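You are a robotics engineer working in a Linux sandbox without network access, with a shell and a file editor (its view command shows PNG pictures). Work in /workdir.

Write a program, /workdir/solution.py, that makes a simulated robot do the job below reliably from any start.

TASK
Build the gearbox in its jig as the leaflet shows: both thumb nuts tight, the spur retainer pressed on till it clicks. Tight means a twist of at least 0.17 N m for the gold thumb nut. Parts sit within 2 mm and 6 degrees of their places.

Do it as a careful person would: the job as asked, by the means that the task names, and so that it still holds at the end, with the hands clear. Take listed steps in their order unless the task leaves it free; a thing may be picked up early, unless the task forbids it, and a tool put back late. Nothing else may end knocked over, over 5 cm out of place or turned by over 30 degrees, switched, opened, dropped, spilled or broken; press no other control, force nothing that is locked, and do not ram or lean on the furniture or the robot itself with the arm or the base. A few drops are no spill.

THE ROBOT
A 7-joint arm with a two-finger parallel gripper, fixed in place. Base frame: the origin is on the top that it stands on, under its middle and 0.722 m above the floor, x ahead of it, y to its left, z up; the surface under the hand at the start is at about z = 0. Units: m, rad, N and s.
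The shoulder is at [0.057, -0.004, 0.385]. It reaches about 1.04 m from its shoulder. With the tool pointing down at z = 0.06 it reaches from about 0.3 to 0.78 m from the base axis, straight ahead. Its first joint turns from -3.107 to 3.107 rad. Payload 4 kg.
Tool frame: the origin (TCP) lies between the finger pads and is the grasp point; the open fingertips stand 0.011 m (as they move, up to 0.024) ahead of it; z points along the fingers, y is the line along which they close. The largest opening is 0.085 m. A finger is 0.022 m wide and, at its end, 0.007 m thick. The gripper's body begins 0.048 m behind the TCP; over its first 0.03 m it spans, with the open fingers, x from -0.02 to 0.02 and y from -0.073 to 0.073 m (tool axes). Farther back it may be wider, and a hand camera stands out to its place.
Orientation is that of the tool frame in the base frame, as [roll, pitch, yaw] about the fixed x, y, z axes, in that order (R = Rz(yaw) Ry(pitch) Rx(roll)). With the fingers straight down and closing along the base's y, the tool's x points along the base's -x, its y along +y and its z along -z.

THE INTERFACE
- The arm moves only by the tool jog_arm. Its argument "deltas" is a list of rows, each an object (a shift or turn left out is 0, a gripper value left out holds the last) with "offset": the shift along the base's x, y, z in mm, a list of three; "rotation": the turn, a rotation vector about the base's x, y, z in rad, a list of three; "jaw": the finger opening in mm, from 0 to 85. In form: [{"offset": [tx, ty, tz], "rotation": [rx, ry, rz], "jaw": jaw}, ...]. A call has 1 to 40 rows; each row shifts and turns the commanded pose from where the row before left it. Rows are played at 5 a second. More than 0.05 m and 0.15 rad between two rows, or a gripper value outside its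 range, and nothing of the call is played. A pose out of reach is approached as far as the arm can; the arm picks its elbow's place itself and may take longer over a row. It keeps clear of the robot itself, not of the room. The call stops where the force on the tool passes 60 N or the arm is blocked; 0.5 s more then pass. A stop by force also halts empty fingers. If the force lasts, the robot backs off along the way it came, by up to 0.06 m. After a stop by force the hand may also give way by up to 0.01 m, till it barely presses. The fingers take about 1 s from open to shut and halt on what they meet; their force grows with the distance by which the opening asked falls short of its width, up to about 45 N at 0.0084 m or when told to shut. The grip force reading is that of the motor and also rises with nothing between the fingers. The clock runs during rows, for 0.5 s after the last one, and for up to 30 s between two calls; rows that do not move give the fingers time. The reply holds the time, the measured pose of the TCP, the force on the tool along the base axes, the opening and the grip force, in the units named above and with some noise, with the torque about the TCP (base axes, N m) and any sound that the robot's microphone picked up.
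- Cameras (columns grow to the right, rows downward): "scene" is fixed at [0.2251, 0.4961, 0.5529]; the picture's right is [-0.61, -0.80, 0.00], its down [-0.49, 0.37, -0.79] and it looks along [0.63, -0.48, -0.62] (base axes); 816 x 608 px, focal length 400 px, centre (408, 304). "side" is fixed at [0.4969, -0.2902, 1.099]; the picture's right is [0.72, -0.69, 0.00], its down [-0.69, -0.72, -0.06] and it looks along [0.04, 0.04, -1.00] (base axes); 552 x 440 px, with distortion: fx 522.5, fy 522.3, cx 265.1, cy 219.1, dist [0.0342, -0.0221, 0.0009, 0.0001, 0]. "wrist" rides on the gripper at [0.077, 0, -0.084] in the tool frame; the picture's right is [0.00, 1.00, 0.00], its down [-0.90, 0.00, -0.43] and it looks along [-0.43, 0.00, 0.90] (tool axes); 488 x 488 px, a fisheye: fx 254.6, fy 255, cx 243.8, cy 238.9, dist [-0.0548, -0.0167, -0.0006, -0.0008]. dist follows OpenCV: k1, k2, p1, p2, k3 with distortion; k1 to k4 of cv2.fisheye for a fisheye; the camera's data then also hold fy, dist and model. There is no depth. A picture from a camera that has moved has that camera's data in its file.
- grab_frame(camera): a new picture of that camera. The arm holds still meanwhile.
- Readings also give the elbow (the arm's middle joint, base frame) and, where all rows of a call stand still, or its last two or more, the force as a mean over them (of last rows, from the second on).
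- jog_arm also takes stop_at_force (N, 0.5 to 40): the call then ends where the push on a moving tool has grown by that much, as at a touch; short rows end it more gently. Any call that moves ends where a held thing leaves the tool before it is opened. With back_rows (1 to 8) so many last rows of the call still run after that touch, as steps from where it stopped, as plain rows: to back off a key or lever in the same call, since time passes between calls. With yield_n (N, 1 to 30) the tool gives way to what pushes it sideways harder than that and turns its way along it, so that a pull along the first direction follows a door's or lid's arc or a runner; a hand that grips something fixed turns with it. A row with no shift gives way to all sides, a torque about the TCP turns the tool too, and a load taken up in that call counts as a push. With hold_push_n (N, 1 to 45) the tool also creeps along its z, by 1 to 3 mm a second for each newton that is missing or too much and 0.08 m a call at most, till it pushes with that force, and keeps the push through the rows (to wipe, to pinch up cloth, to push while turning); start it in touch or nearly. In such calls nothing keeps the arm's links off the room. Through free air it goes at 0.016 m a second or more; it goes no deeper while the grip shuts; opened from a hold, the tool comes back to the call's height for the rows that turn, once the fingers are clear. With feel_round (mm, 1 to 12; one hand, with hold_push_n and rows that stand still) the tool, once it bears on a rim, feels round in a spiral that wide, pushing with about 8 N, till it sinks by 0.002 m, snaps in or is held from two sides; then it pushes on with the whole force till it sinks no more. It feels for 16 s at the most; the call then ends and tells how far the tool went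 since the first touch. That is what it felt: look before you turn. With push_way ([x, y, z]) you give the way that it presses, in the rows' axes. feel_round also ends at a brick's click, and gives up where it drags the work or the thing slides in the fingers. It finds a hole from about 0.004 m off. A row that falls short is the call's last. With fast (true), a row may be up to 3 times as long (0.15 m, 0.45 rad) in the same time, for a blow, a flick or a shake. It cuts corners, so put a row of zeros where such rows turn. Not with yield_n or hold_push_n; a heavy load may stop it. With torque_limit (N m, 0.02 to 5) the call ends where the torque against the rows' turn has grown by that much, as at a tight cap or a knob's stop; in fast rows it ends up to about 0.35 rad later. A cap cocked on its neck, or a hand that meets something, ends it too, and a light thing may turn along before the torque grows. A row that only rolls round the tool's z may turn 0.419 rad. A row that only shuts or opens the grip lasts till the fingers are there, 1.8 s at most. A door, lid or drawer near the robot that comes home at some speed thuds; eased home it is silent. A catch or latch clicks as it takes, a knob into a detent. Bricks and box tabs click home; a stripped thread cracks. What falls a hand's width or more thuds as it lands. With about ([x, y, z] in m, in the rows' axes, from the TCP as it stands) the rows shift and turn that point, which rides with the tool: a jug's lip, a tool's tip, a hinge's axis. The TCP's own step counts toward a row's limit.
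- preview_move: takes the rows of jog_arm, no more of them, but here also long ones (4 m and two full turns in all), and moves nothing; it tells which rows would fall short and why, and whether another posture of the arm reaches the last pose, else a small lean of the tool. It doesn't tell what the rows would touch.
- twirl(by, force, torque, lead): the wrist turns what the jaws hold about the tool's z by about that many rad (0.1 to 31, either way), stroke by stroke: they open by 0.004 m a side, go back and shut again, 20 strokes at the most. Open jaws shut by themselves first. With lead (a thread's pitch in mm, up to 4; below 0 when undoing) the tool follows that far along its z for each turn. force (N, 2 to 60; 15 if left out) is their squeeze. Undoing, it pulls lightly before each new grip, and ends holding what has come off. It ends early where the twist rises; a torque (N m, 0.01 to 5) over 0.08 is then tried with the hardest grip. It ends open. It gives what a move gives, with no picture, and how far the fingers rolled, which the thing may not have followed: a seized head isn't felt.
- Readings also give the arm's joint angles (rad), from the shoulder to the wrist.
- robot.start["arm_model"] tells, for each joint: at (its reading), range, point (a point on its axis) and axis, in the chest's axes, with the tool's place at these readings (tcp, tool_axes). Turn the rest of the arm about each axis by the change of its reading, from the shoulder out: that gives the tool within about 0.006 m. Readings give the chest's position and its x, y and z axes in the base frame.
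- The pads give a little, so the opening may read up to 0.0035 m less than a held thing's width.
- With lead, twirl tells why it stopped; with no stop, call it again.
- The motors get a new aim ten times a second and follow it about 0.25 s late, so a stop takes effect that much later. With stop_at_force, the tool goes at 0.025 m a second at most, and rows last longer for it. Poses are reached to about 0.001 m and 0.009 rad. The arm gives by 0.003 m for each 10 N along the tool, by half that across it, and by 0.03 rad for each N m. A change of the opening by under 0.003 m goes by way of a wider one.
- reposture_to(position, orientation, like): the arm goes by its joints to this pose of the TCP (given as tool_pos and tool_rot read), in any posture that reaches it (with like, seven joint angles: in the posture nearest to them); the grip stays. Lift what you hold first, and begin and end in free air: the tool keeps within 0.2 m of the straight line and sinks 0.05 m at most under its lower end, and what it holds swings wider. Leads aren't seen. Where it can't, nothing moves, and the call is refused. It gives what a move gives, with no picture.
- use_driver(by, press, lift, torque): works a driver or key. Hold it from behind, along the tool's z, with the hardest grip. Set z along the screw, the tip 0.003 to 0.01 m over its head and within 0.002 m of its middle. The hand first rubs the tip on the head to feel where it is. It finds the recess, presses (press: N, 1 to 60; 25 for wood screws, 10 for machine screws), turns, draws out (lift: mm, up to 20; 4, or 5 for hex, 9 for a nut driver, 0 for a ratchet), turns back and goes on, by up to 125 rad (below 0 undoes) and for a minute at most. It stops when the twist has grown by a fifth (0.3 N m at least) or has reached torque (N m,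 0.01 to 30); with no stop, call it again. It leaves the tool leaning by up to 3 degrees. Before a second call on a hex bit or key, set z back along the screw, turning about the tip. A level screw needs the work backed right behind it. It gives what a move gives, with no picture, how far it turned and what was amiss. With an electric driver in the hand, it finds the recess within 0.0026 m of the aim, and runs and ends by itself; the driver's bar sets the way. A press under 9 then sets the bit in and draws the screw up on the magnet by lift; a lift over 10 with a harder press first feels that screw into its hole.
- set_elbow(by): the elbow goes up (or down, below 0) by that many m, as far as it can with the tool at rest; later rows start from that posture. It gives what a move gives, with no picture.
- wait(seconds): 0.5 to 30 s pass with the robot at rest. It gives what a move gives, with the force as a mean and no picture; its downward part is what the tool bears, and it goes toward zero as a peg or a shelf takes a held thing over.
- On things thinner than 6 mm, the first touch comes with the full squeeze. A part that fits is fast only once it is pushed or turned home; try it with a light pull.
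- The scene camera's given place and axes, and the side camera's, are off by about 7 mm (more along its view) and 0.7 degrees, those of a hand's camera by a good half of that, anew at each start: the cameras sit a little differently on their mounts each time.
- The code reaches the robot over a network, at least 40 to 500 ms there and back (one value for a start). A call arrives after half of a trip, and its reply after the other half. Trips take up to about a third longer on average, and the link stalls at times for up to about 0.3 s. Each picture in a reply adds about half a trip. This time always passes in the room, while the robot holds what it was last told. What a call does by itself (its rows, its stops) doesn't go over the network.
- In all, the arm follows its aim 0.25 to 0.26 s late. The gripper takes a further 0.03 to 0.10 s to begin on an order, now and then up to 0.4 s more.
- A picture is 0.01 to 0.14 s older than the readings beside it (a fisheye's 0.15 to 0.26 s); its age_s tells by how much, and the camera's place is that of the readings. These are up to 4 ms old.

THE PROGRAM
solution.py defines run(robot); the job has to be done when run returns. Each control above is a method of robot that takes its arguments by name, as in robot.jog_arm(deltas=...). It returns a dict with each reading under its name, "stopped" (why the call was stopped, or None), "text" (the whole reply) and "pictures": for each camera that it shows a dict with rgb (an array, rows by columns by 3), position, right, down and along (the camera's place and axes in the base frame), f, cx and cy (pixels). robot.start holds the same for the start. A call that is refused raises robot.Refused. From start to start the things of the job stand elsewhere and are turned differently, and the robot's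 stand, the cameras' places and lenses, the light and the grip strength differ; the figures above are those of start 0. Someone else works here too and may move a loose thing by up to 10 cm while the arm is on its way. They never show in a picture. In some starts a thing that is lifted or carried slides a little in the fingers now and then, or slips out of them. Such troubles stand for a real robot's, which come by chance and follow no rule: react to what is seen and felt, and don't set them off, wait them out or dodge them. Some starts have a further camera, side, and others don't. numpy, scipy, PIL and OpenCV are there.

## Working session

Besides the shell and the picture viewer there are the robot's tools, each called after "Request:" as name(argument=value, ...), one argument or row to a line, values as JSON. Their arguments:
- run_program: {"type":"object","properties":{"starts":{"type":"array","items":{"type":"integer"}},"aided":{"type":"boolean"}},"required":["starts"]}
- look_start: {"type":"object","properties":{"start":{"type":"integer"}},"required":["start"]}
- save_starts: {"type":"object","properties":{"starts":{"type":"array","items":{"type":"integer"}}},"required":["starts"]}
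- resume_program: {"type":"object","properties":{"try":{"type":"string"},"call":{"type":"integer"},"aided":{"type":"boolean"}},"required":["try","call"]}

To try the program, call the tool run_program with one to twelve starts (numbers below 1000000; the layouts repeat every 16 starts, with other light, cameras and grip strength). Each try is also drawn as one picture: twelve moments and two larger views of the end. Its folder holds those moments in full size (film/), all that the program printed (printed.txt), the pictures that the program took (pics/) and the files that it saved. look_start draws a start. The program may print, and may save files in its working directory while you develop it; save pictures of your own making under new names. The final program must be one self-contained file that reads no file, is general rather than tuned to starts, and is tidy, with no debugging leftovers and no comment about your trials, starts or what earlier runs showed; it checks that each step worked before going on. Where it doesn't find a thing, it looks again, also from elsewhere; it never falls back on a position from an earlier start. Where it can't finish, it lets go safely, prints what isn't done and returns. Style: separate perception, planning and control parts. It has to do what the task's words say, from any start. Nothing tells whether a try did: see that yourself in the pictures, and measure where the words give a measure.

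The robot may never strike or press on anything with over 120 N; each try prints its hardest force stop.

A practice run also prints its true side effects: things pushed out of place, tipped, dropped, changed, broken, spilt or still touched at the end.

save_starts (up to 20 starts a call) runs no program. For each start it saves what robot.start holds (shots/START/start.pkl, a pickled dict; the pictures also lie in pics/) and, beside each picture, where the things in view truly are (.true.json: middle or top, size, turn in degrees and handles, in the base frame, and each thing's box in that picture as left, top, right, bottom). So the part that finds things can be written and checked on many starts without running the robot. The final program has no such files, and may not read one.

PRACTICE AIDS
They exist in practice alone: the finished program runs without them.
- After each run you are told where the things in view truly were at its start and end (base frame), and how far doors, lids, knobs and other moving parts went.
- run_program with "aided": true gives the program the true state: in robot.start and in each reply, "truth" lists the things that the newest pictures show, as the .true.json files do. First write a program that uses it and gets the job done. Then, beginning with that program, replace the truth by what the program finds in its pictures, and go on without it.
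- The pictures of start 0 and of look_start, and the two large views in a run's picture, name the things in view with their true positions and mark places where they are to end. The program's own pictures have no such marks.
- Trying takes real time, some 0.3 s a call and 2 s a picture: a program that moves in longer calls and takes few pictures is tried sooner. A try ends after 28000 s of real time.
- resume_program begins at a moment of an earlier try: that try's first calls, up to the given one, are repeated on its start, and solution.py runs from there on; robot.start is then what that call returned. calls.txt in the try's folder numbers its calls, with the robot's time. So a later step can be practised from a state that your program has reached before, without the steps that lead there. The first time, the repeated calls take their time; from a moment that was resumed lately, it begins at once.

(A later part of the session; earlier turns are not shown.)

```bash
cd /workdir && cat src/a_head.py src/b_models.py src/c_camera.py
```

```text
"""Builds the leaflet's gearbox in its jig, guided by the hand camera and by touch.

Lengths are in millimetres, angles in radians and forces in newtons.
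The file runs from models over perception, planning and control to the job itself.
"""
import itertools
from contextlib import suppress
from dataclasses import dataclass, replace
from functools import cache, cached_property, lru_cache

import cv2
import numpy as np
from scipy import ndimage
from scipy.optimize import least_squares
from scipy.spatial import ConvexHull, cKDTree
from scipy.spatial.transform import Rotation

# ======================================================================================
# Geometry
# ======================================================================================

X, Y, UP = np.eye(3)


def wrap(angle):
    return (angle + np.pi) % (2 * np.pi) - np.pi


def norm(v):
    return np.linalg.norm(v, axis=-1)


def unit(v):
    return v / (norm(v)[..., None] + 1e-12)


def rot(vector):
    return Rotation.from_rotvec(vector).as_matrix()


def rotvec(matrix):
    return Rotation.from_matrix(matrix).as_rotvec()


def bearing_of(v):
    return np.arctan2(v[1], v[0])


def spokes(count):
    """Evenly spread level unit vectors."""
    angle = np.arange(count) * 2 * np.pi / count
    return np.c_[np.cos(angle), np.sin(angle), np.zeros(count)]


class Pose:
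    """A rigid frame; `a @ b` chains frames and `a(points)` maps points out of it."""

    def __init__(self, p=(0, 0, 0), R=np.eye(3)):
        self.p, self.R = np.array(p, float), np.array(R, float)

    def __matmul__(self, other):
        return Pose(self(other.p), self.R @ other.R)

    def __call__(self, points):
        return np.asarray(points, float) @ self.R.T + self.p

    def local(self, points):
        return (np.asarray(points, float) - self.p) @ self.R

    def inverse(self):
        return Pose(-self.p @ self.R, self.R.T)

    def shifted(self, offset):
        return Pose(self.p + offset, self.R)

    def turned(self, vector, about):
        turn = rot(vector)
        return Pose(about + turn @ (self.p - about), turn @ self.R)

    def angle_to(self, other):
        return np.arccos(np.clip(((self.R * other.R).sum() - 1) / 2, -1, 1))

    def is_near(self, other, distance, angle):
        return norm(self.p - other.p) < distance and self.angle_to(other) < angle

    @property
    def yaw(self):
        return bearing_of(self.R[:, 0])

    @property
    def axis(self):
        return self.R[:, 2]

    @property
    def tilt(self):
        return np.arccos(np.clip(self.R[2, 2], -1, 1))


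def level_pose(x, y, z, yaw=0.0):
    return Pose((x, y, z), rot(yaw * UP))


def attitude(heading, lean=0.0):
    """Tool axes: camera side toward `heading`, fingers swung from the vertical toward it by `lean`."""
    return rot(heading * UP) @ np.diag([1.0, -1.0, -1.0]) @ rot(lean * Y)


def along_polygon(corners, spacing):
    """Evenly spaced points of a counter-clockwise polygon, and its outward normals there."""
    sides = np.roll(corners, -1, 0) - corners
    starts = np.r_[0, np.cumsum(norm(sides))]
    at = np.arange(spacing / 2, starts[-1], spacing)
    side = np.searchsorted(starts, at) - 1
    way = unit(sides)[side]
    return corners[side] + way * (at - starts[side])[:, None], np.c_[way[:, 1], -way[:, 0]]


def polygon_distance(points, corners):
    """Signed distance of points from a convex counter-clockwise polygon."""
    way = unit(np.roll(corners, -1, 0) - corners)
    outward = np.c_[way[:, 1], -way[:, 0]]
    return (points[..., :2] @ outward.T - (corners * outward).sum(1)).max(-1)


def rectangle(length, width):
    return np.array([[1, -1], [1, 1], [-1, 1], [-1, -1]]) * [length / 2, width / 2]


def at_height(points, z):
    return np.concatenate([points[..., :2], np.full(points.shape[:-1] + (1,), float(z))], -1)


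def joined(clouds):
    return np.concatenate([np.zeros((0, 3)), *clouds])


def distances(points, cloud):
    """From each point to the nearest one of a cloud."""
    return cKDTree(cloud).query(points)[0]


def prism_points(corners, low, high, spacing):
    """Points on the top and the sides of an upright prism."""
    grid = np.stack(np.meshgrid(*map(np.arange, corners.min(0), corners.max(0), (spacing, spacing))), -1)
    rim = np.r_[along_polygon(corners, spacing)[0], corners]
    return np.concatenate([at_height(grid[polygon_distance(grid, corners) < 0], high)]
                          + [at_height(rim, z) for z in np.arange(high, low, -spacing)])


def cylinder_points(radius, low, high, spacing):
    """Points all over an upright cylinder."""
    def ring(r, z):
        return spokes(int(2 * np.pi * r / spacing) + 3) * r + z * UP
    levels = np.linspace(low, high, int((high - low) / spacing) + 2)
    return np.concatenate([ring(radius, z) for z in levels]
                          + [ring(r, z) for r in np.arange(radius - spacing, 0, -spacing) for z in (low, high)])


# ======================================================================================
# Models: the kit and the robot
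# ======================================================================================

HALF_OUTLINE = np.array([[85.5, 1.9], [84.4, 5.2], [81.2, 7.9], [42.3, 28.0], [33.1, 29.5],
                         [-42.7, 17.0], [-78.1, 8.9], [-82.6, 7.2], [-85.4, 2.7]])
OUTLINE = np.r_[HALF_OUTLINE, HALF_OUTLINE[::-1] * [1, -1]]   # of case, cover and the line on the jig
JIG_PLATE, JIG_HEIGHT = rectangle(222, 94), 12.0
JIG_PINS = [(x, y * side, 0) for x, y in ((-91, 0), (-58, 17), (62, 24), (91, 0)) for side in (-1, 1)]
JIG_CLOUD = joined([prism_points(JIG_PLATE, -JIG_HEIGHT, 0, 4.5), *(cylinder_points(4, 0, 8, 4) + p for p in JIG_PINS)])
RACK_PLATE, RACK_HEIGHT, RACK_BOSSES = rectangle(175, 58), 5.0, (-62, 0, 62)
SHAFT_X, IDLER_X, DIFF_X, STUD_X = -34.0, -7.0, 33.0, 77.0     # stations along the case
CASE_TOP, BOSS_TOP, STUD_TOP, COVER_HEIGHT = 9.0, 17.0, 51.0, 27.0


@dataclass(frozen=True)
class Body:
    """An upright cylinder in a part's frame or, with no radius, the OUTLINE prism.

    `cue` tells how its inside differs from its outside in a picture: a colour ("-" before it where
    the colour is outside), "dark", "light" or just "edge". `rings` are (radius, cue) on its end faces.
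    """
    radius: float
    low: float
    high: float
    cue: str
    rings: tuple = ()
    x: float = 0.0
    teeth: float = 0.0          # how far they stand out of the radius
    hollow: bool = False
    weight: float = 1.0         # of its edges in a fit

    @cached_property
    def rim(self):
        """Points round the body at z = 0, and the outward normals there."""
        if not self.radius:
            return tuple(at_height(flat, 0) for flat in along_polygon(OUTLINE, 4.0))
        outward = spokes(int(max(16, 2.4 * self.radius)))
        return outward * self.radius + self.x * X, outward

    def hides(self, points, eye):
        """Which points lie behind the body, seen from `eye`."""
        rim, outward = self.rim
        normals = np.r_[outward[::2], [UP, -UP]]
        limits = np.r_[(rim * outward).sum(1)[::2] - 0.03 * self.radius, self.high, -self.low] - 0.2
        closing = (eye - points) @ normals.T + 1e-9
        crossing = (limits - points @ normals.T) / closing
        return np.where(closing < 0, crossing, 0).max(1) < np.where(closing > 0, crossing, 1).min(1)


@dataclass(frozen=True)
class Hold:
    """A place for the fingers: two upright lines on a part, `width` apart, from `low` to `high`."""
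    width: float
    low: float = 0.0
    high: float = 0.0
    tips: tuple = ()            # heights for the fingertips over the part's foot, the best first
    x: float = 0.0
    sides: int = 1              # from how many sides a part that isn't round can be taken here
    firm: float = 8.0           # the length of contact at which the part can't swing between the pads
    loose: bool = False         # a pinch across the part as it lies, which may turn it

    @property
    def opening(self):
        return self.width + (6 if self.loose else 10)


@dataclass(frozen=True, eq=False)
class Kind:
    """A kind of part. Its frame has the origin under its middle and z up, as it is built in."""
    name: str
    colour: str
    bodies: tuple
    holds: tuple
    reversible: bool = False    # the same either way up
    rests: tuple = (np.pi / 2,)     # the tilts at which it can lie once it has fallen over

    @cached_property
    def height(self):
        return max(body.high for body in self.bodies)

    @cached_property
    def is_round(self):
        return all(body.radius for body in self.bodies)

    @cached_property
    def widest(self):
        return max(self.bodies, key=lambda body: body.radius or np.inf)

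    @cached_property
    def radius(self):
        return self.widest.radius + self.widest.teeth or OUTLINE.max()

    @cached_property
    def middle(self):
        return (self.widest.low + self.widest.high) / 2 * UP

    @cached_property
    def cloud(self):
        return np.concatenate([cylinder_points(b.radius + b.teeth, b.low, b.high, 3.5) + b.x * X if b.radius
                               else prism_points(OUTLINE, -0.1, b.high, 4.5) for b in self.bodies])


CASE = Kind("gearbox case", "", (
    Body(0, 0, CASE_TOP, "edge"),
    Body(14.1, CASE_TOP, 12.8, "light", ((11.6, "dark"),), SHAFT_X),
    Body(17.1, CASE_TOP, 12.8, "light", ((14.6, "dark"),), DIFF_X),
    Body(8, CASE_TOP, BOSS_TOP, "light", ((4.0, "dark"),), IDLER_X),
    *(Body(3, CASE_TOP, STUD_TOP, "edge", (), x) for x in (-STUD_X, STUD_X))),
    (Hold(16, CASE_TOP, BOSS_TOP, (10.2,), IDLER_X, 24), Hold(59, 0, CASE_TOP, (1.5,), 31, 2)))
COVER = Kind("gearbox cover", "blue", (
    Body(0, 0, COVER_HEIGHT, "blue"),
    Body(14.2, COVER_HEIGHT, 31, "edge", (), SHAFT_X, hollow=True),
    Body(17.2, COVER_HEIGHT, 31, "edge", (), DIFF_X, hollow=True),
    *(Body(radius, COVER_HEIGHT, COVER_HEIGHT, "dark", (), x)
      for x, radius in ((-STUD_X, 3), (SHAFT_X, 5.4), (DIFF_X, 7.3), (STUD_X, 3)))),
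    (Hold(59, 0, COVER_HEIGHT, (2, 5, 10, 14), 31, 2, 25),))
BLUE_BEARING = Kind("large blue bearing", "cyan", (
    Body(14, 0, 8, "edge", ((11.8, "cyan"), (8.0, "-cyan"), (6.4, "dark"))),), (Hold(28, 0, 8, (3.6, 1.5)),), True)
RED_BEARING = Kind("small red bearing", "red", (
    Body(11, 0, 8, "edge", ((9.1, "red"), (5.7, "-red"), (3.9, "dark"))),), (Hold(22, 0, 8, (3.6, 1.5)),), True)
PIN = Kind("idler pin", "", (Body(3.8, 0.6, 21.4, "edge"),), (Hold(8, 0, 22, (9.5, 14, 1.5)),), True)
IDLER = Kind("idler gear", "", (
    Body(15.6, 0, 12, "light", ((3.7, "dark"),), teeth=0.9),), (Hold(31, 0, 12, (2, 7)),), True)
DIFF = Kind("differential gear", "black", (
    Body(6, 0, 8, "edge"), Body(23.2, 8, 20, "edge", teeth=1.0), Body(23.2, 8, 20, "black", teeth=1.0, weight=0.3),
    Body(6, 20, 41.2, "edge"), Body(5.2, 42, 42, "edge", weight=4.0)),
    (Hold(12, 20, 42, (24,)), Hold(47, 8, 20, (6,))), rests=(2.23, 0.425))
SHAFT = Kind("top shaft", "black", (
    Body(4, 0, 8, "edge"), Body(10.6, 8, 20, "edge", teeth=0.8), Body(10.6, 8, 20, "black", teeth=0.8, weight=0.3),
    Body(3.9, 20, 61.6, "edge")),
    (Hold(8, 20, 62, (35, 24, 48)),), rests=(1.73,))
NUT = Kind("gold thumb nut", "gold", (
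    Body(7.6, 0, 2.4, "gold", ((2.9, "dark"),)), Body(10.4, 2.4, 12, "gold", ((2.9, "dark"),), teeth=0.5)),
    (Hold(22, 2.4, 12, (3,)),), rests=(np.pi / 2, np.pi))
SLIPPER = Kind("slipper plate", "orange", (
    Body(18.7, 0, 8, "orange", ((3.7, "dark"),)),), (Hold(38, 0, 8, (1.5,)),), True)
SPUR = Kind("yellow spur gear", "yellow", (
    Body(27, 0, 8, "yellow", ((3.7, "dark"),), teeth=0.9),), (Hold(53, 0, 8, (1.5,)),), True)
RETAINER = Kind("spur retainer", "purple", (
    Body(4, 0, 0, "dark"), Body(7.7, 0, 14, "purple", teeth=0.5)), (Hold(16.5, 0, 14, (3,)),), rests=(np.pi / 2, np.pi))
RACK_BOSS = Kind("boss of the rack", "", (Body(10.4, RACK_HEIGHT, 13, "edge", ((4.5, "dark"),)),), ())


@dataclass(frozen=True, eq=False)
class Step:
    """A part's place: its station along the case and the height of its foot over the jig."""
    kind: Kind
    x: float
    z: float
    entry: float                # how far over its place it first meets other parts
    guided: float               # how far over its place it can be let go without falling off
    proud: float = 0.0          # how far over its place it rests until it is fastened


STEPS = (Step(CASE, 0, 0, 9, 5.5),
         Step(BLUE_BEARING, DIFF_X, 9, 4, 5.5), Step(RED_BEARING, SHAFT_X, 9, 4, 5.5),
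         Step(PIN, IDLER_X, 9, 8, 5), Step(IDLER, IDLER_X, 17, 14, 10),
         Step(DIFF, DIFF_X, 9, 12, 5), Step(SHAFT, SHAFT_X, 9, 12, 5),
         Step(COVER, 0, 9, 62, 37),
         Step(NUT, STUD_X, 36, 15, 11, 6), Step(NUT, -STUD_X, 36, 15, 11, 6),
         Step(BLUE_BEARING, DIFF_X, 36, 15, 10), Step(RED_BEARING, SHAFT_X, 36, 35, 30),
         Step(SLIPPER, SHAFT_X, 44, 27, 22), Step(SPUR, SHAFT_X, 52, 19, 14),
         Step(RETAINER, SHAFT_X, 60, 11, 8, 4))


@lru_cache
def assembly(count, station=None):
    """The gearbox after so many steps, or just the round parts on one of its stations, as one part."""
    steps = [step for step in STEPS[:count] if station is None or step.kind.is_round and step.x == station]
    return Kind("gearbox", "", tuple(replace(body, x=body.x + step.x, low=body.low + step.z, high=body.high + step.z)
                                     for step in steps for body in step.kind.bodies), ())


LEAFLET_WIDTH = 422.0
CEILING = 280.0                                                # nothing on the table stands taller
SHOULDER = np.array([60.0, 0.0, 385.0])
UPPER_ARM, FOREARM, HAND = 421.0, 314.5, 310.0
OPEN, PAD_HALF_WIDTH = 85.0, 11.0
NOMINAL_MOUNT = Pose((77, 0, -84), rot(-0.445 * Y) @ rot(np.pi / 2 * UP))
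ROBOT_STAND = joined([prism_points(rectangle(220, 345) + [17, 45], 65, 102, 12), cylinder_points(108, 0, 65, 15),
                      cylinder_points(50, 100, 400, 15) + at_height(SHOULDER, 0),
                      cylinder_points(30, 100, 400, 15) + [-55, 170, 0]])
ROBOT_MARGIN = joined([cylinder_points(140, 200, 750, 30) + at_height(SHOULDER, 0),     # where the arm won't go
                       cylinder_points(90, 100, 750, 30) + [-55, 170, 0]])


def tip_reach(opening):
    """How far the fingertips stand ahead of the TCP."""
    return np.interp(opening, [0, 10, 20, 30, 40, 50, 60, 70, 85],
                     [24.0, 24.4, 24.2, 23.5, 22.4, 20.8, 18.9, 16.2, 10.9])


@lru_cache
def hand_boxes(opening, closing_to=None):
    """The hand as boxes (low corner, high corner) in the tool frame, from the fingertips back."""
    inner = opening if closing_to is None else closing_to
    gap, half, tip, heel = inner / 2, opening / 2, tip_reach(inner), -70 - 0.28 * opening
    links = zip(np.linspace(half + 31, min(61 + half / 4, 67), 4)[1:], np.linspace(tip - 53, heel + 5, 4))
    finger = np.array([[[-11, gap, tip - 9], [11, half + 7.5, tip]],
                       [[-11, gap, tip - 42], [11, half + 14, tip - 7]],
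                       [[-19, gap, heel], [19, half + 31, tip - 41]],
                       *([[-14, gap, heel], [14, y, z]] for y, z in links)])
    body = [[[-20, -46, -100], [20, 46, -50]], [[-39, -39, -240], [39, 39, -95]],
            [[-57, -22, -132], [-35, 22, -81]], [[35, -17, -130], [108, 17, -78]],
            [[35, -47, -177], [82, 47, -133]], [[-55, -55, -360], [55, 55, -240]]]
    return np.r_[np.stack([finger, np.sort(finger * [1, -1, 1], axis=1)], 1).reshape(-1, 2, 3), body]


HAND_CLEARANCES = np.r_[[1.5] * 12, [6.0] * 6]                  # for each of these boxes


# ======================================================================================
# Perception: pictures and the camera's calibration
# ======================================================================================

# For each colour: its hue and the spread of it in degrees, and the least saturation that counts.
HUES = {"red": (4, 20, 0.08), "orange": (27.5, 12, 0.15), "gold": (43, 18, 0.15), "yellow": (54, 12, 0.17),
        "cyan": (193, 22, 0.08), "blue": (218, 18, 0.2), "purple": (272, 32, 0.1)}


def sample(image, pixels):
    """Bilinear look-up at pixel positions of any shape."""
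    flat = pixels.reshape(-1, 2).astype(np.float32)
    grid = np.r_[flat, np.zeros((-len(flat) % 1024 or 1024, 2), np.float32)].reshape(-1, 1024, 2)
    values = cv2.remap(image, grid, None, cv2.INTER_LINEAR, borderMode=cv2.BORDER_REPLICATE)
    return values.reshape((-1,) + image.shape[2:])[:len(flat)].reshape(pixels.shape[:-1] + image.shape[2:])


def blur(image, sigma):
    return cv2.GaussianBlur(image, (0, 0), sigma)


def ramp(value, zero, one):
    return np.clip((value - zero) / (one - zero), 0, 1)


def likeness(image, colour):
    """How much each pixel of a white-balanced picture has a colour, from 0 to 1."""
    hue, saturation, value = cv2.split(cv2.cvtColor(image, cv2.COLOR_RGB2HSV))
    saturation = saturation * value / (value + 0.08)
    if colour == "black":
        return ramp(value, 0.62, 0.25) * ramp(saturation, 0.45, 0.25)
    middle, spread, least = HUES[colour]
    return ramp(abs((hue - middle + 180) % 360 - 180), spread, spread / 2) * ramp(saturation, least, least + 0.45)


class Camera:
    """The hand's fisheye camera and its place on the tool."""

    def __init__(self, picture):
        self.focal = np.array([picture["f"], picture["fy"]])
        self.centre = np.array([picture["cx"], picture["cy"]])
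        self.poly = np.r_[np.asarray(picture["dist"])[::-1], 1.0]
        self.mount = NOMINAL_MOUNT
        rows, columns = picture["rgb"].shape[:2]
        self.pixel_rays = self.rays(np.stack(np.meshgrid(np.arange(columns), np.arange(rows)), -1))
        self.masks = {}

    def remount(self, mount):
        self.mount, self.masks = mount, {}

    def project(self, points):
        off_axis = np.hypot(points[..., 0], points[..., 1]) + 1e-9
        angle = np.minimum(np.arctan2(off_axis, points[..., 2]), 1.45)
        scale = angle * np.polyval(self.poly, angle * angle) / off_axis
        return self.centre + self.focal * points[..., :2] * scale[..., None]

    def rays(self, pixels):
        flat = (pixels - self.centre) / self.focal
        angle = bent = norm(flat) + 1e-9
        for _ in range(8):
            angle = np.minimum(bent / np.polyval(self.poly, angle * angle), 1.5)
        return np.concatenate([flat * (np.sin(angle) / bent)[..., None], np.cos(angle)[..., None]], -1)

    def behind_hand(self, points, opening, margin=0.0):
        """Which points (tool frame) the fingers or the palm hide."""
        eye = self.mount.p
        step = 1 / (points - eye + 1e-9)
        hidden = np.zeros(points.shape[:-1], bool)
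        for low, high in hand_boxes(opening)[:-4]:
            a, b = (low - margin - eye) * step, (high + margin - eye) * step
            enter, leave = np.minimum(a, b).max(-1), np.maximum(a, b).min(-1)
            hidden |= (enter < leave) & (enter < 1) & (leave > 0)
        return hidden

    def clear_pixels(self, opening):
        """1 where a picture shows the room, 0 on the hand, outside the lens and along the frame."""
        key = round(opening)
        if key not in self.masks:
            hand = self.behind_hand(self.mount(self.pixel_rays * 1000), opening, 2.0)
            self.masks[key] = np.pad(np.float32((self.pixel_rays[..., 2] > np.cos(1.08)) & ~hand)[1:-1, 1:-1], 1)
        return self.masks[key]


class View:
    """One picture with the tool pose at which it was taken."""

    def __init__(self, camera, rgb, tool, opening):
        self.camera, self.rgb, self.tool, self.opening = camera, rgb, tool, opening

    @property
    def pose(self):
        return self.tool @ self.camera.mount

    @property
    def clear(self):
        return self.camera.clear_pixels(self.opening)

    @cached_property
    def shade(self):
        """Logarithm of the brightness."""
        return np.log(self.rgb.mean(2, dtype=np.float32) + 20)

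    @property
    def balanced(self):
        """The picture scaled so that the table is a neutral 1."""
        pixels = self.rgb[::4, ::4][self.clear[::4, ::4] > 0]
        light = pixels[(pixels.min(1) >= np.median(pixels.min(1)))]
        unclipped = light[light.max(1) < 250]
        return self.rgb / np.median(unclipped if len(unclipped) > 100 else light, 0).astype(np.float32)

    @lru_cache(maxsize=16)
    def layer(self, colour):
        """The picture's likeness to a colour or, given none, its brightness without soft shadows."""
        if colour:
            return blur(likeness(self.balanced, colour), 0.6)
        return 1.6 * (blur(self.shade, 0.6) - 0.85 * blur(self.shade, 2.5))

    def project(self, points):
        return self.camera.project(self.pose.local(points))

    def sees(self, points):
        return sample(self.clear, self.project(points)) > 0.99

    def on_level(self, pixels, z):
        """Where the rays of these pixels meet the level z."""
        pose = self.pose
        rays = self.camera.rays(pixels) @ pose.R.T
        return pose.p + rays * ((z - pose.p[2]) / np.minimum(rays[..., 2], -1e-3))[..., None]


class Chart:
    """A square grid of cells over the table."""

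    def __init__(self, centre, half, cell):
        self.cell = cell
        ticks = np.arange(-half, half + cell / 2, cell)
        self.xy = np.stack(np.meshgrid(ticks, ticks), -1) + centre[:2]

    def pixels(self, view, z):
        return view.project(at_height(self.xy, z))

    def slopes(self, view, z):
        """The view's edges on the level z, as vectors toward the light side with lengths up to 1."""
        pixels = self.pixels(view, z)
        shade = blur(sample(blur(view.shade, 0.7), pixels), 0.8)
        slope = np.stack(np.gradient(shade)[::-1], -1)
        clear = cv2.erode(sample(view.clear, pixels), np.ones((5, 5))) > 0.99
        return slope / (norm(slope)[..., None] + 0.04) * clear[..., None]

    def marks(self, points):
        """1 on the cells that the points fall into."""
        edges = [np.r_[ticks, ticks[-1] + self.cell] - self.cell / 2 for ticks in (self.xy[:, 0, 1], self.xy[0, :, 0])]
        return np.float32(np.histogram2d(points[:, 1], points[:, 0], edges)[0] > 0)

    def match(self, field, corners, yaws):
        """For each cell, the best score and yaw of a polygon: along marks, or darker than the table on slopes."""
        points, normals = along_polygon(corners, self.cell)
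        half = int(norm(points).max() / self.cell) + 2
        layers = cv2.split(blur(np.float32(field), 1.0))
        best, best_yaw = np.full(field.shape[:2], -np.inf), np.zeros(field.shape[:2])
        for yaw in yaws:
            turn = rot(yaw * UP)[:2, :2]
            column, row = (np.round(points @ turn.T / self.cell).astype(int) + half).T
            kernel = np.zeros((2 * half + 1, 2 * half + 1, len(layers)), np.float32)
            np.add.at(kernel, (row, column), (normals @ turn.T if len(layers) > 1 else 1) / len(points))
            score = sum(cv2.filter2D(layer, -1, kernel[..., index], borderType=cv2.BORDER_CONSTANT)
                        for index, layer in enumerate(layers))
            best_yaw[score > best], best = yaw, np.maximum(best, score)
        return best, best_yaw

    def peaks(self, score, yaws=None, z=0.0, count=1, apart=20.0):
        """Level poses at the highest peaks of a score."""
        row, column = np.nonzero((score == ndimage.maximum_filter(score, int(2 * apart / self.cell))) & (score > 0))
        order = np.argsort(-score[row, column])[:count]
        return [level_pose(*self.xy[cell], z, 0.0 if yaws is None else yaws[cell])
                for cell in zip(row[order], column[order])]


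def thin_light_lines(view):
    """Sub-pixel points on the middles of thin light lines."""
    gx, gy, xx, xy, yy = (ndimage.gaussian_filter(view.shade, 1.0, order=order, truncate=6)
                          for order in ((0, 1), (1, 0), (0, 2), (1, 1), (2, 0)))
    bend = (xx + yy) / 2 - np.hypot((xx - yy) / 2, xy)
    angle = 0.5 * np.arctan2(2 * xy, xx - yy) + np.pi / 2
    across = np.stack([np.cos(angle), np.sin(angle)], -1)
    step = -across * ((gx * across[..., 0] + gy * across[..., 1]) / np.minimum(bend, -1e-9))[..., None]
    row, column = np.nonzero((bend < -0.02) & (abs(step).max(-1) <= 0.55) & (view.clear > 0))
    return np.c_[column, row] + step[row, column]


def trace_outline(view, pixels, jig):
    """Follows the white outline near a guess of the jig: the share of it seen, its pixels, a better guess."""
    points = jig.local(view.on_level(pixels, JIG_HEIGHT))
    near = abs(polygon_distance(points, OUTLINE)) < 14
    pixels, points = pixels[near], points[near]

    def moved(x, chosen):
        return level_pose(x[0], x[1], 0, x[2] / 80).local(chosen) * (1 + x[3] / 80)

    x = np.zeros(4)
    for gate in (9.0, 5.0, 2.5, 1.2):
        close = abs(polygon_distance(moved(x, points), OUTLINE)) < gate
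        if close.sum() < 40:
            return 0.0, pixels[:0], jig
        x = least_squares(lambda x: polygon_distance(moved(x, points[close]), OUTLINE), x,
                          loss="cauchy", f_scale=gate / 3).x
    close = abs(polygon_distance(moved(x, points), OUTLINE)) < 0.7
    gaps = cKDTree(moved(x, points[close])[:, :2]).query(along_polygon(OUTLINE, 3.0)[0])[0]
    return np.mean(gaps < 2.0), pixels[close], jig @ level_pose(x[0], x[1], 0, x[2] / 80)


def spot_jig(view, guess=None):
    """Looks for the jig's plate and then for the outline on it; gives what trace_outline gives."""
    guesses, turns = [guess], np.radians([-3, 0, 3])
    if guess is None:
        chart = Chart(view.pose.p, 560, 3.0)
        plates = chart.match(chart.slopes(view, JIG_HEIGHT), JIG_PLATE, np.radians(np.arange(0, 180, 4)))
        guesses, turns = chart.peaks(*plates, count=3, apart=60), np.radians(np.r_[-12:13:3, 168:193:3])
    pixels = thin_light_lines(view)
    traces = [(0.0, pixels[:0], guess)]
    for rough in guesses:
        chart = Chart(rough.p, 150, 2.0)
        lines = chart.match(chart.marks(view.on_level(pixels, JIG_HEIGHT)), OUTLINE, rough.yaw + turns)
        traces += [trace_outline(view, pixels, pose) for pose in chart.peaks(*lines, JIG_HEIGHT, 2, 8)]
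    return max(traces, key=lambda trace: trace[0])


def calibrate(camera, traces, jig):
    """Fits the camera's mount and the jig's pose to outlines (view, pixels); also gives the misfit."""
    rays = [(view.tool, camera.rays(pixels[::2])) for view, pixels in traces]

    def unpack(x):
        return NOMINAL_MOUNT @ Pose(x[:3], rot(x[3:6] / 500)), jig @ level_pose(x[6], x[7], 0, x[8] / 100)

    def misfits(x):
        mount, plate = unpack(x)
        errors = []
        for tool, ray in rays:
            eye = plate.inverse() @ tool @ mount
            way = ray @ eye.R.T
            errors.append(polygon_distance(eye.p - way * (eye.p[2] / way[:, 2:]), OUTLINE) * 150 / eye.p[2])
        return np.concatenate(errors + [0.15 * x[:6]])

    fit = least_squares(misfits, least_squares(misfits, np.zeros(9)).x, loss="soft_l1", f_scale=0.3, max_nfev=20)
    return (*unpack(fit.x), np.median(abs(fit.fun)))
```

```bash
cd /workdir && cat src/e_fit.py src/g_survey.py
```

```text
# ======================================================================================
# Perception: fitting a part's model to pictures
# ======================================================================================

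SHADES = ("edge", "dark", "light")      # the cues that go by brightness


@dataclass(eq=False)
class Part:
    kind: Kind
    pose: Pose = None
    score: float = 0.0          # how well the pictures bore this pose out, up to about 1
    disturbed: bool = False     # it fell or was knocked, so it may lie anyhow and on anything
    setbacks: int = 0
    misses: int = 0             # failed grips in a row; after a few, something else may have been taken for it

    @property
    def middle(self):
        return self.pose(self.kind.middle)

    @property
    def cloud(self):
        return self.pose(self.kind.cloud)

    def hides(self, points, eye):
        points, eye = self.pose.local(points), self.pose.local(eye)
        return np.any([body.hides(points, eye) for body in self.kind.bodies if not body.hollow], 0)

    def edges(self, eye):
        """Cues, points, tangents, outward normals, weights and teeth along the edges that show from `eye`."""
        kind, eye = self.kind, self.pose.local(eye)
        edges = [([cue] * len(points), points, along, outward, [body.weight] * len(points),
                  [body.teeth * (cue == body.cue)] * len(points))
                 for body in kind.bodies for cue, points, along, outward in contours(body, eye) if len(points)]
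        cues, points, along, outward, weight, teeth = map(np.concatenate, zip(*edges))
        cues[(cues == kind.widest.cue) & (cues == kind.colour)
             & kind.widest.hides(points + outward + 50 * unit(points - eye), eye)] = "edge"
        return cues, self.pose(points), along @ self.pose.R.T, outward @ self.pose.R.T, weight, teeth


def contours(body, eye):
    """The edges of a body as seen from `eye` in its frame: (cue, points, tangents, outward normals)."""
    rim, outward = body.rim
    along, facing = np.cross(UP, outward), ((eye - rim) * outward).sum(1) > 0
    for z, face_shows in ((body.high, eye[2] > body.high), (body.low, eye[2] < body.low)):
        if not face_shows and body.low < body.high:
            yield body.cue.replace("light", "edge"), rim[facing] + z * UP, along[facing], outward[facing]
        elif face_shows:
            shown = ~facing | (body.cue in SHADES)
            yield body.cue, rim[shown] + z * UP, along[shown], outward[shown]
            for radius, cue in body.rings:
                ways = spokes(int(max(16, 2.4 * radius)))
                yield cue, ways * radius + [body.x, 0, z], np.cross(UP, ways), ways
    if body.radius:
        toward = at_height(eye - body.x * X, 0)
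        heights = np.arange(body.low + 1, body.high, 2.5)[:, None]
        for side in (-1, 1):
            way = rot(side * np.arccos(min(body.radius / (norm(toward) + 1e-9), 1)) * UP) @ unit(toward)
            yield (body.cue.replace("light", "edge"), way * body.radius + body.x * X + heights * UP,
                   0 * heights + UP, 0 * heights + way)


def agreement(cue, step):
    """How well the step from outside to inside an edge bears out its cue."""
    if cue in SHADES:
        contrast = step / (abs(step) + 0.15)
        return {"edge": abs(contrast), "dark": -contrast, "light": contrast}[cue]
    return -step if cue[0] == "-" else step


class Probes:
    """Pairs of pixels across a part's edges, which rate many small moves of the part at once.

    A move is a weighted sum of `freedoms`: rows of a shift and a turn about the part's middle.
    """

    def __init__(self, part, views, freedoms, slack=0.0, blockers=()):
        self.groups, expected = [], 0.0
        for view in views:
            eye = view.pose.p
            cues, points, along, outward, weight, teeth = part.edges(eye)
            across = np.cross(along, unit(points - eye))
            weight *= norm(across) * np.where(cues == "edge", 0.5, 1.0)
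            for other in (part, *blockers):
                weight[other.hides(points, eye)] = 0
            span = np.maximum(1.1 * norm(points - eye) / view.camera.focal[0], teeth) + slack
            across = unit(across) * (np.sign((across * outward).sum(1)) * span)[:, None]
            shifts = freedoms[:, None, :3] + np.cross(freedoms[:, None, 3:], points - part.middle)
            flow = (view.project(points + 0.01 * shifts) - view.project(points)) * 100
            pairs = view.project(np.stack([points - across, points + across]))
            expected += weight.sum()
            weight *= view.sees(points)
            for cue in sorted(set(cues[weight > 0])):
                used = (cues == cue) & (weight > 0)
                layer = view.layer("" if cue in SHADES else cue.lstrip("-"))
                self.groups.append((cue, layer, np.float32(pairs[:, used]), np.float32(flow[:, used]), weight[used]))
        self.total = max(sum(group[-1].sum() for group in self.groups), 0.4 * expected, 1.0)

    def rate(self, moves):
        scores = np.zeros(len(moves))
        for cue, layer, pairs, flow, weight in self.groups:
            inside, outside = sample(layer, pairs[:, None] + np.tensordot(np.float32(moves), flow, 1))
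            scores += agreement(cue, inside - outside) @ weight
        return scores / self.total


def freedoms_of(shifts=(), turns=()):
    return np.array([np.r_[shift, 0, 0, 0] for shift in shifts] + [np.r_[0, 0, 0, turn] for turn in turns])


def moved(part, move, score):
    return Part(part.kind, part.pose.turned(move[3:], part.middle).shifted(move[:3]), score)


def scan(part, views, reach, step, blockers=(), ways=(X, Y)):
    """The best pose on a grid of shifts."""
    ticks = np.arange(-round(reach / step), round(reach / step) + 1) * step
    moves, freedoms = np.stack(np.meshgrid(ticks, ticks), -1).reshape(-1, 2), freedoms_of(ways)
    scores = Probes(part, views, freedoms, 0.3 * step, blockers).rate(moves)
    return moved(part, moves[scores.argmax()] @ freedoms, scores.max())


def refine(part, views, freedoms, blockers=()):
    """The best pose within a few lengths of each freedom, by drawing ever closer round the best moves."""
    random = np.random.default_rng(0)
    probes = Probes(part, views, freedoms, 0.0, blockers)
    mean, spread = np.zeros(len(freedoms)), np.eye(len(freedoms))
    for _ in range(5 + len(freedoms)):
        draws = random.multivariate_normal(0 * mean, spread, 25 * len(freedoms))
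        moves = mean + np.r_[draws, -draws]
        best = moves[np.argsort(0.002 * norm(moves) ** 2 - probes.rate(moves))[:len(moves) // 7]]
        mean, spread = best.mean(0), 0.15 * spread + (best - mean).T @ (best - mean) / len(best)
    return moved(part, mean @ freedoms, probes.rate(mean[None])[0])


def level_freedoms(kind):
    return freedoms_of([X, Y], [] if kind.is_round else [0.02 * UP])


def best_of(fits):
    return max(fits, key=lambda fit: fit.score)


def prominence(part, views):
    """How much better the model fits in its place than in the best places beside it."""
    beside = spokes(24)[:, :2] * min(part.kind.radius + 10, 25)
    return part.score - max(np.sort(Probes(part, views, freedoms_of([X, Y])).rate(beside))[-6:].mean(), 0)


def nearest_views(views, point, count):
    return sorted((view for view in views if view.sees(point)), key=lambda view: norm(view.pose.p - point))[:count]


def fit_level(part, views, reach, blockers=()):
    """The part's best place within `reach`, at its present height and tilt."""
    step = max(min(norm(view.pose.p - part.middle) for view in views) / 170, reach / 14)
    turns = [0.0] if part.kind.is_round else np.linspace(-1, 1, 5) * reach / 150
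    rough = best_of(scan(Part(part.kind, part.pose.turned(turn * UP, part.middle)), views, reach, step, blockers)
                    for turn in turns)
    return refine(rough, views, level_freedoms(part.kind), blockers)


def fit_anew(part, views, reach, blockers=()):
    """Like fit_level, but leaves a known place only for one that fits clearly better."""
    near = refine(part, views, 0.7 * level_freedoms(part.kind), blockers)
    far = fit_level(part, views, reach, blockers)
    return far if far.score > near.score + 0.08 or far.pose.is_near(near.pose, 1, 0.02) else near


def resting(kind, place, bearing, tilt):
    """The part with its middle over a place, tipped toward a bearing and touching the level of that place."""
    axes = rot(bearing * UP) @ rot(tilt * Y)
    return Part(kind, Pose(at_height(place - axes @ kind.middle, place[2] - (kind.cloud @ axes[2]).min()), axes))


def fit_tipped(kind, place, views, reach, blockers=()):
    """The best pose of a round part that has fallen over or leans on something."""
    def rough(*tilts):
        guesses = [resting(kind, place, bearing_of(way), tilt) for tilt in tilts
                   for way in spokes(1 if tilt == np.pi else int(6 + kind.height * np.sin(tilt) / 2.5))]
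        return sorted((scan(guess, views, reach, reach / 8, blockers) for guess in guesses),
                      key=lambda fit: -fit.score)[:3]

    swivel = freedoms_of([X, Y], [3 / max(kind.radius, kind.height) * UP])
    lying = [refine(refine(fit, views, 1.5 * swivel, blockers), views, swivel, blockers)
             for tilt in kind.rests for fit in rough(tilt)]
    leaning = [fit_freely(fit, views, blockers) for fit in rough(0.4, 0.8)]
    leaning = [fit for fit in leaning if fit.pose.tilt > 0.2 and fit.cloud[:, 2].min() > -2.5]
    return best_of(Part(kind, fit.pose, fit.score - handicap)     # with more freedom, chance fits better
                   for fits, handicap in ((lying, 0.02), (leaning, 0.06)) for fit in fits)


def fit_askew(part, views, blockers=()):
    """The best pose of a long part that may lean on something."""
    fit = fit_freely(fit_freely(part, views, blockers), views, blockers)
    return Part(part.kind, fit.pose, fit.score - 0.06)


def fit_freely(part, views, blockers=()):
    """Refines a pose in place, height and tilt, which takes views from more than one side."""
    turns = part.pose.R.T[:2 if part.kind.is_round else 3] * 2 / max(part.kind.radius, 0.6 * part.kind.height)
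    for scale in (1.5, 0.7):
        part = refine(part, views, scale * freedoms_of(np.eye(3), turns), blockers)
    return part


def fit_held(part, view, pinch):
    """The pose of a long part between the fingers, where it may have swung about the point `pinch`."""
    def swung(angle):
        guess = Part(part.kind, part.pose.turned(angle * view.tool.R[:, 1], pinch))
        return replace(guess, score=refine(guess, [view], freedoms_of([UP])).score - 0.06 * (angle != 0))

    return best_of(map(swung, np.radians(np.arange(-32, 33, 2))))


# ======================================================================================
# Perception: finding things on the table
# ======================================================================================

FAINT, LIKELY, CERTAIN = 0.18, 0.27, 0.4     # scores of a fit


def stereo_points(first, second):
    """Points of the room that can be matched between two pictures a small sideways step apart."""
    strength = abs(np.gradient(blur(first.shade, 1.0), axis=1)) * cv2.erode(first.clear, np.ones((15, 15)))
    row, column = np.nonzero((strength == ndimage.maximum_filter(strength, 5)) & (strength > 0.025))
    pixels = np.c_[column, row][::len(row) // 1500 + 1]
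    rays, nearness = first.camera.rays(pixels) @ first.pose.R.T, np.linspace(1 / 3000, 1 / 90, 140)
    window = np.stack(np.meshgrid(np.arange(-6, 7, 1.5), np.arange(-4, 5, 2)), -1).reshape(-1, 2)
    shades = {view: blur(view.shade, 0.6) for view in (first, second)}

    def patches(view, centres):
        values = sample(shades[view], centres[:, None] + window)
        return unit(values - values.mean(1, keepdims=True))

    wanted = patches(first, pixels)
    likes = np.stack([(wanted * patches(second, second.project(first.pose.p + rays / near))).sum(1)
                      for near in nearness], 1)
    best = np.clip(likes.argmax(1), 1, len(nearness) - 2)
    before, peak, after = (likes[np.arange(len(best)), best + step] for step in (-1, 0, 1))
    rival = np.where(abs(np.arange(len(nearness)) - best[:, None]) > 4, likes, -1).max(1)
    exact = best + 0.5 * (after - before) / (2 * peak - before - after + 1e-9)
    points = first.pose.p + rays / np.interp(exact, np.arange(len(nearness)), nearness)[:, None]
    return points[(peak > 0.88) & (1 - rival > 2.5 * (1 - peak) + 0.02) & second.sees(points)]


def find_sheet(points):
    """The largest steep flat sheet among points, as a cloud from the table up, or None."""
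    if len(points) < 30:
        return None
    a, b, c = points[np.random.default_rng(0).integers(len(points), size=(3, 1500))]
    normals = unit(np.cross(b - a, c - a))
    votes = (abs(points @ normals.T - (a * normals).sum(1)) < 6) & (abs(abs(normals[:, 2]) - 0.45) < 0.3)
    best = votes.sum(0).argmax()
    members, across = points[votes[:, best]], unit(np.cross(UP, normals[best]))
    members = members[np.argsort(members @ across)]
    members = max(np.split(members, np.flatnonzero(np.diff(members @ across) > 70) + 1), key=len)
    if len(members) < 30 or np.ptp(members[:, 2]) < 70:
        return None
    normal = np.linalg.svd(members - members.mean(0), full_matrices=False)[2][-1]
    across = unit(np.cross(UP, normal))
    sheet = Pose(members.mean(0) + 5 * UP, np.c_[across, np.cross(normal, across), normal])
    ends = np.sort(sheet.local(members)[:, 0])[[1, -2]]
    ends += np.clip(LEAFLET_WIDTH - np.ptp(ends), 3, 30) * np.array([-1, 1])
    slope = (np.array([0, CEILING]) - sheet.p[2]) / sheet.R[2, 1]
    grid = np.stack(np.meshgrid(np.linspace(*ends, 40), np.linspace(*slope, 36)), -1).reshape(-1, 2)
    return sheet(at_height(grid, 0))


def find_obstacles(pairs):
    """A cloud on the leaflets and on whatever else stands taller than the parts."""
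    def tall(points):
        return points[(points[:, 2] > 72) & (points[:, 2] < CEILING) & (norm(points - SHOULDER) < 1250)
                      & (distances(points, ROBOT_STAND) > 50)]

    groups, clouds = [tall(stereo_points(*pair)) for pair in pairs], []
    while (sheet := find_sheet(joined(groups))) is not None:
        clouds.append(sheet)
        groups = [points[distances(points, sheet) > 50] for points in groups]
    seen_twice = joined(a[distances(a, b) < 20] for a, b in itertools.permutations(groups, 2))
    for top in np.unique(np.round(seen_twice / 12) * 12, axis=0):
        clouds.append(cylinder_points(12, 0, top[2] + 18, 12) + at_height(top, 0))
    return joined(clouds)


def table_pixels(view, obstacles):
    """1 where a view shows neither the hand nor an obstacle, fading toward them."""
    mask = np.uint8(view.clear)
    for pixel, distance in zip(view.project(obstacles).astype(int).tolist(), norm(obstacles - view.pose.p)):
        cv2.circle(mask, pixel, int(8 * view.camera.focal[0] / distance) + 1, 0, -1)
    return ramp(cv2.distanceTransform(mask, cv2.DIST_L2, 3), 1, 25)


class Mosaic(Chart):
    """The table from above, blended from several views."""

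    LEVEL = 10.0

    def __init__(self, views, obstacles, centre, half):
        super().__init__(centre, half, 2.0)
        total, weights = 0.0, 1e-9
        for view in views:
            pixels = self.pixels(view, self.LEVEL)
            weight = sample(table_pixels(view, joined([obstacles, ROBOT_STAND])), pixels)
            weight *= (300 / norm(at_height(self.xy, 0) - view.pose.p)) ** 3
            shade = sample(view.shade, pixels)
            layers = np.dstack([sample(view.balanced, pixels) - 1, self.slopes(view, self.LEVEL),
                                shade - blur(shade, 12 / self.cell)])
            total, weights = total + np.float32(layers * weight[..., None]), weights + np.float32(weight)
        tint, self.edges, self.detail = np.split(total / weights[..., None], [3, 5], -1)
        self.image, self.seen = tint + 1, weights > 0.02

    def blobs(self, colour, radius):
        """For each cell, how much it is the middle of a patch of that colour and size."""
        layer = likeness(self.image, colour)
        return blur(layer, 0.7 * radius / self.cell) - 1.6 * blur(layer, 1.6 * radius / self.cell) - 0.005

    @cached_property
    def specks(self):
        """For each cell, how much it is the middle of a small dark spot."""
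        (yy, xy), (_, xx) = map(np.gradient, np.gradient(blur(self.detail, 3.5 / self.cell)))
        return ((xx + yy) / 2 - 0.7 * np.hypot((xx - yy) / 2, xy)) / self.cell ** 2 - 0.0004

    def vacancy(self, cloud):
        """True on the cells that a cloud leaves free."""
        return cv2.morphologyEx(self.marks(cloud), cv2.MORPH_CLOSE, np.ones((5, 5))) == 0

    def lone_specks(self, vacant):
        """Like specks, but faint on the rims of what is known."""
        return self.specks * vacant * (0.3 + ramp(blur(np.float32(vacant & self.seen), 8 / self.cell), 0.7, 1))

    def strays(self, vacant):
        """Poses at the plainest spots on the open table, whatever their colour."""
        light = ramp(blur(self.image.min(-1), 25 / self.cell), 0.65, 0.9)
        return self.peaks(self.lone_specks(vacant) * light, count=8, apart=12)

    def candidates(self, kind, vacant):
        """Rough poses where a part of this kind might be, the likeliest first."""
        if kind.is_round and kind.colour:
            return self.peaks(self.blobs(kind.colour, kind.radius) * vacant, count=8, apart=max(kind.radius, 10))
        if kind.is_round:
            return self.peaks(self.lone_specks(vacant), count=80, apart=9)
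        edges = self.edges
        if kind.colour:
            edges = -np.stack(np.gradient(blur(likeness(self.image, kind.colour), 3 / self.cell))[::-1], -1)
        score, yaws = self.match(edges * ndimage.minimum_filter(vacant, 5)[..., None], OUTLINE,
                                 np.radians(np.arange(0, 360, 5)))
        return self.peaks(score * vacant, yaws, count=4, apart=40)


def find_rack(mosaic, views, jig):
    """A cloud for the low plate with three bosses that stands near the jig, if there is one."""
    score, yaws = mosaic.match(mosaic.edges, RACK_PLATE, np.radians(np.arange(0, 180, 3)))
    score *= polygon_distance(jig.local(at_height(mosaic.xy, 0)), JIG_PLATE) > 20
    racks = [(FAINT, joined([]))]
    for plate in mosaic.peaks(score, yaws, count=4, apart=50):
        if witnesses := nearest_views(views, plate.p, 3):
            bosses = [fit_level(Part(RACK_BOSS, plate @ Pose(x * X)), witnesses, 10) for x in RACK_BOSSES]
            racks.append((np.mean([prominence(boss, witnesses) for boss in bosses]), joined(
                [plate(prism_points(RACK_PLATE, 0, RACK_HEIGHT, 4.5)), *(boss.cloud for boss in bosses)])))
    return max(racks, key=lambda rack: rack[0])[1]


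def find_bare_table(mosaic, things):
    """Points of plain table within the ring of the things that stand on it."""
    plain = mosaic.seen & (abs(mosaic.image - 1) < 0.35).all(-1) & (abs(mosaic.detail[..., 0]) < 0.15)
    points = mosaic.xy[::6, ::6][ndimage.minimum_filter(plain, 25)[::6, ::6]]
    return at_height(points[polygon_distance(points, things[ConvexHull(things[:, :2]).vertices, :2]) < -25], 0)


class Bench:
    """All that is known about the table."""

    def __init__(self, kinds):
        self.jig = self.gearbox = None
        self.fixtures = self.obstacles = self.bare_table = joined([])
        self.parts = [Part(kind) for kind in kinds]
        self.built = []

    def others(self, part=None):
        return [other for other in self.parts if other is not part and other.pose is not None]

    def neighbours(self, part, place):
        return [other for other in self.others(part) if norm(other.middle - place) < other.kind.radius + 70]

    def cloud(self, without=None):
        return joined([self.fixtures, self.obstacles, *(other.cloud for other in self.others(without))])

    def place_of(self, step):
        return self.gearbox @ level_pose(step.x, 0, step.z)

    def fit_gearbox(self, count, views):
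        """Measures the gearbox, with so many parts in it, within its play in the jig; False if it isn't there."""
        fit = fit_level(Part(assembly(count), self.jig), views, 3)
        if fit.score > LIKELY:
            self.gearbox = fit.pose
            for part, step in zip(self.built, STEPS):
                part.pose = self.place_of(step)
        return fit.score > LIKELY

    def fit_place(self, step, views):
        """A step's place, centred on the parts that are already on its station."""
        whole, stack = (Part(assembly(len(self.built), station), self.gearbox) for station in (None, step.x))
        if stack.kind.bodies:
            stack = refine(stack, views, 0.5 * freedoms_of([X, Y]), [whole])
        return self.place_of(step).shifted(stack.pose.p - whole.pose.p)

    def levels_under(self, part, place):
        """Heights at which the part may have come to rest near a place."""
        cloud = self.cloud(part)
        gaps = norm((cloud - place)[:, :2])
        tops = [cloud[gaps < reach, 2].max(initial=0) for reach in (4, part.kind.radius)]
        return sorted({0, *np.round(tops), *[JIG_HEIGHT] * bool(max(tops) > JIG_HEIGHT)})

    def has_room_for(self, fit, part):
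        """Whether a fit of the part keeps out of the other things and isn't merely their shadow."""
        core = fit.cloud + 0.25 * (fit.middle - fit.cloud)
        covers = [] if part.kind.colour in HUES else self.others(part)
        return (np.mean(distances(core, self.cloud(part)) < 3.5) < 0.3
                and all(np.mean(other.hides(core, fit.middle + 1000 * UP)) < 0.5 for other in covers))

    def best_fit(self, part, guess, views, reach):
        """The part's best pose near a guess, standing or not; a score of 0 where there is no room for it."""
        kind, place = part.kind, guess.middle
        blockers = self.neighbours(part, place)
        levels = self.levels_under(part, place) if part.disturbed else [0]
        fits = [fit_level(Part(kind, level_pose(*place[:2], z, guess.pose.yaw)), views, reach, blockers)
                for z in levels]
        if guess.pose.tilt > 0.05:
            unchanged = fit_level(guess, views, reach, blockers)
            fits.append(Part(kind, unchanged.pose, unchanged.score * (1.12 if guess.pose.tilt > 1 else 0.96)))
        if not kind.is_round:
            fits.append(fit_askew(best_of(fits), views, blockers))
        elif len(fits) > 1 or part.disturbed or len(kind.rests) > 1 or prominence(fits[0], views) < CERTAIN:
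            fits += [fit_tipped(kind, at_height(place, z), views, reach + 4, blockers) for z in levels]
        fits = [Part(kind, fit.pose, fit.score * self.has_room_for(fit, part)) for fit in fits]
        return best_of(fits + self.fits_in_place(part, place, views))

    def fits_in_place(self, part, near, views):
        """Fits of the part on the station that is next to be filled, if that is near."""
        step = STEPS[len(self.built)]
        place = self.place_of(step)
        if part.kind is not step.kind or not part.disturbed or norm((place.p - near)[:2]) > 25:
            return []
        blockers = self.neighbours(part, place.p)
        return [refine(Part(part.kind, place.shifted(rise * UP)), views, 0.5 * level_freedoms(part.kind), blockers)
                for rise in np.arange(0, step.entry + 1, 3)]

    def sightings(self, part, mosaic, views):
        """Fits of the part at the places of a mosaic that suggest it, the most convincing first."""
        kind = part.kind
        vacant = mosaic.vacancy(self.cloud(part))
        strays = mosaic.strays(vacant) if kind.is_round and (part.disturbed or not kind.colour) else []
        if part.disturbed:
            loose = [other.cloud for other in self.others(part) if other not in self.built]
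            vacant = mosaic.vacancy(joined([self.obstacles, *loose]))
        company, found = joined([self.fixtures, *(other.cloud for other in self.others(part))]), []
        for rank, pose in enumerate(strays + mosaic.candidates(kind, vacant)):
            witnesses = nearest_views(views, pose.p, 3)
            if not witnesses:
                continue
            levels = self.levels_under(part, pose.p) if part.disturbed else [0]
            fit = best_of(fit_level(Part(kind, pose.shifted(z * UP)), witnesses, 11 + kind.radius / 10) for z in levels)
            may_lie = rank < len(strays) or rank < 40 and fit.score > 0.12 and (kind.colour or part.disturbed)
            if may_lie and prominence(fit, witnesses) < 0.33:
                level = JIG_HEIGHT * (polygon_distance(self.jig.local(pose.p), JIG_PLATE) < 0)
                fit = best_of([fit, fit_tipped(kind, at_height(pose.p, level), witnesses, 11) if kind.is_round
                               else fit_askew(fit, witnesses)])
            if self.has_room_for(fit, part):
                gap = norm(company - fit.middle).min()      # likenesses abound on known things and far from them
                trust = 1 if kind.colour in HUES else np.interp(gap, [6, 15, 90, 250], [0.75, 1, 1, 0.5])
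                found.append(Part(kind, fit.pose, prominence(fit, witnesses) * trust))
        return sorted((fit for fit in found if fit.score > 0.12), key=lambda fit: -fit.score)
```

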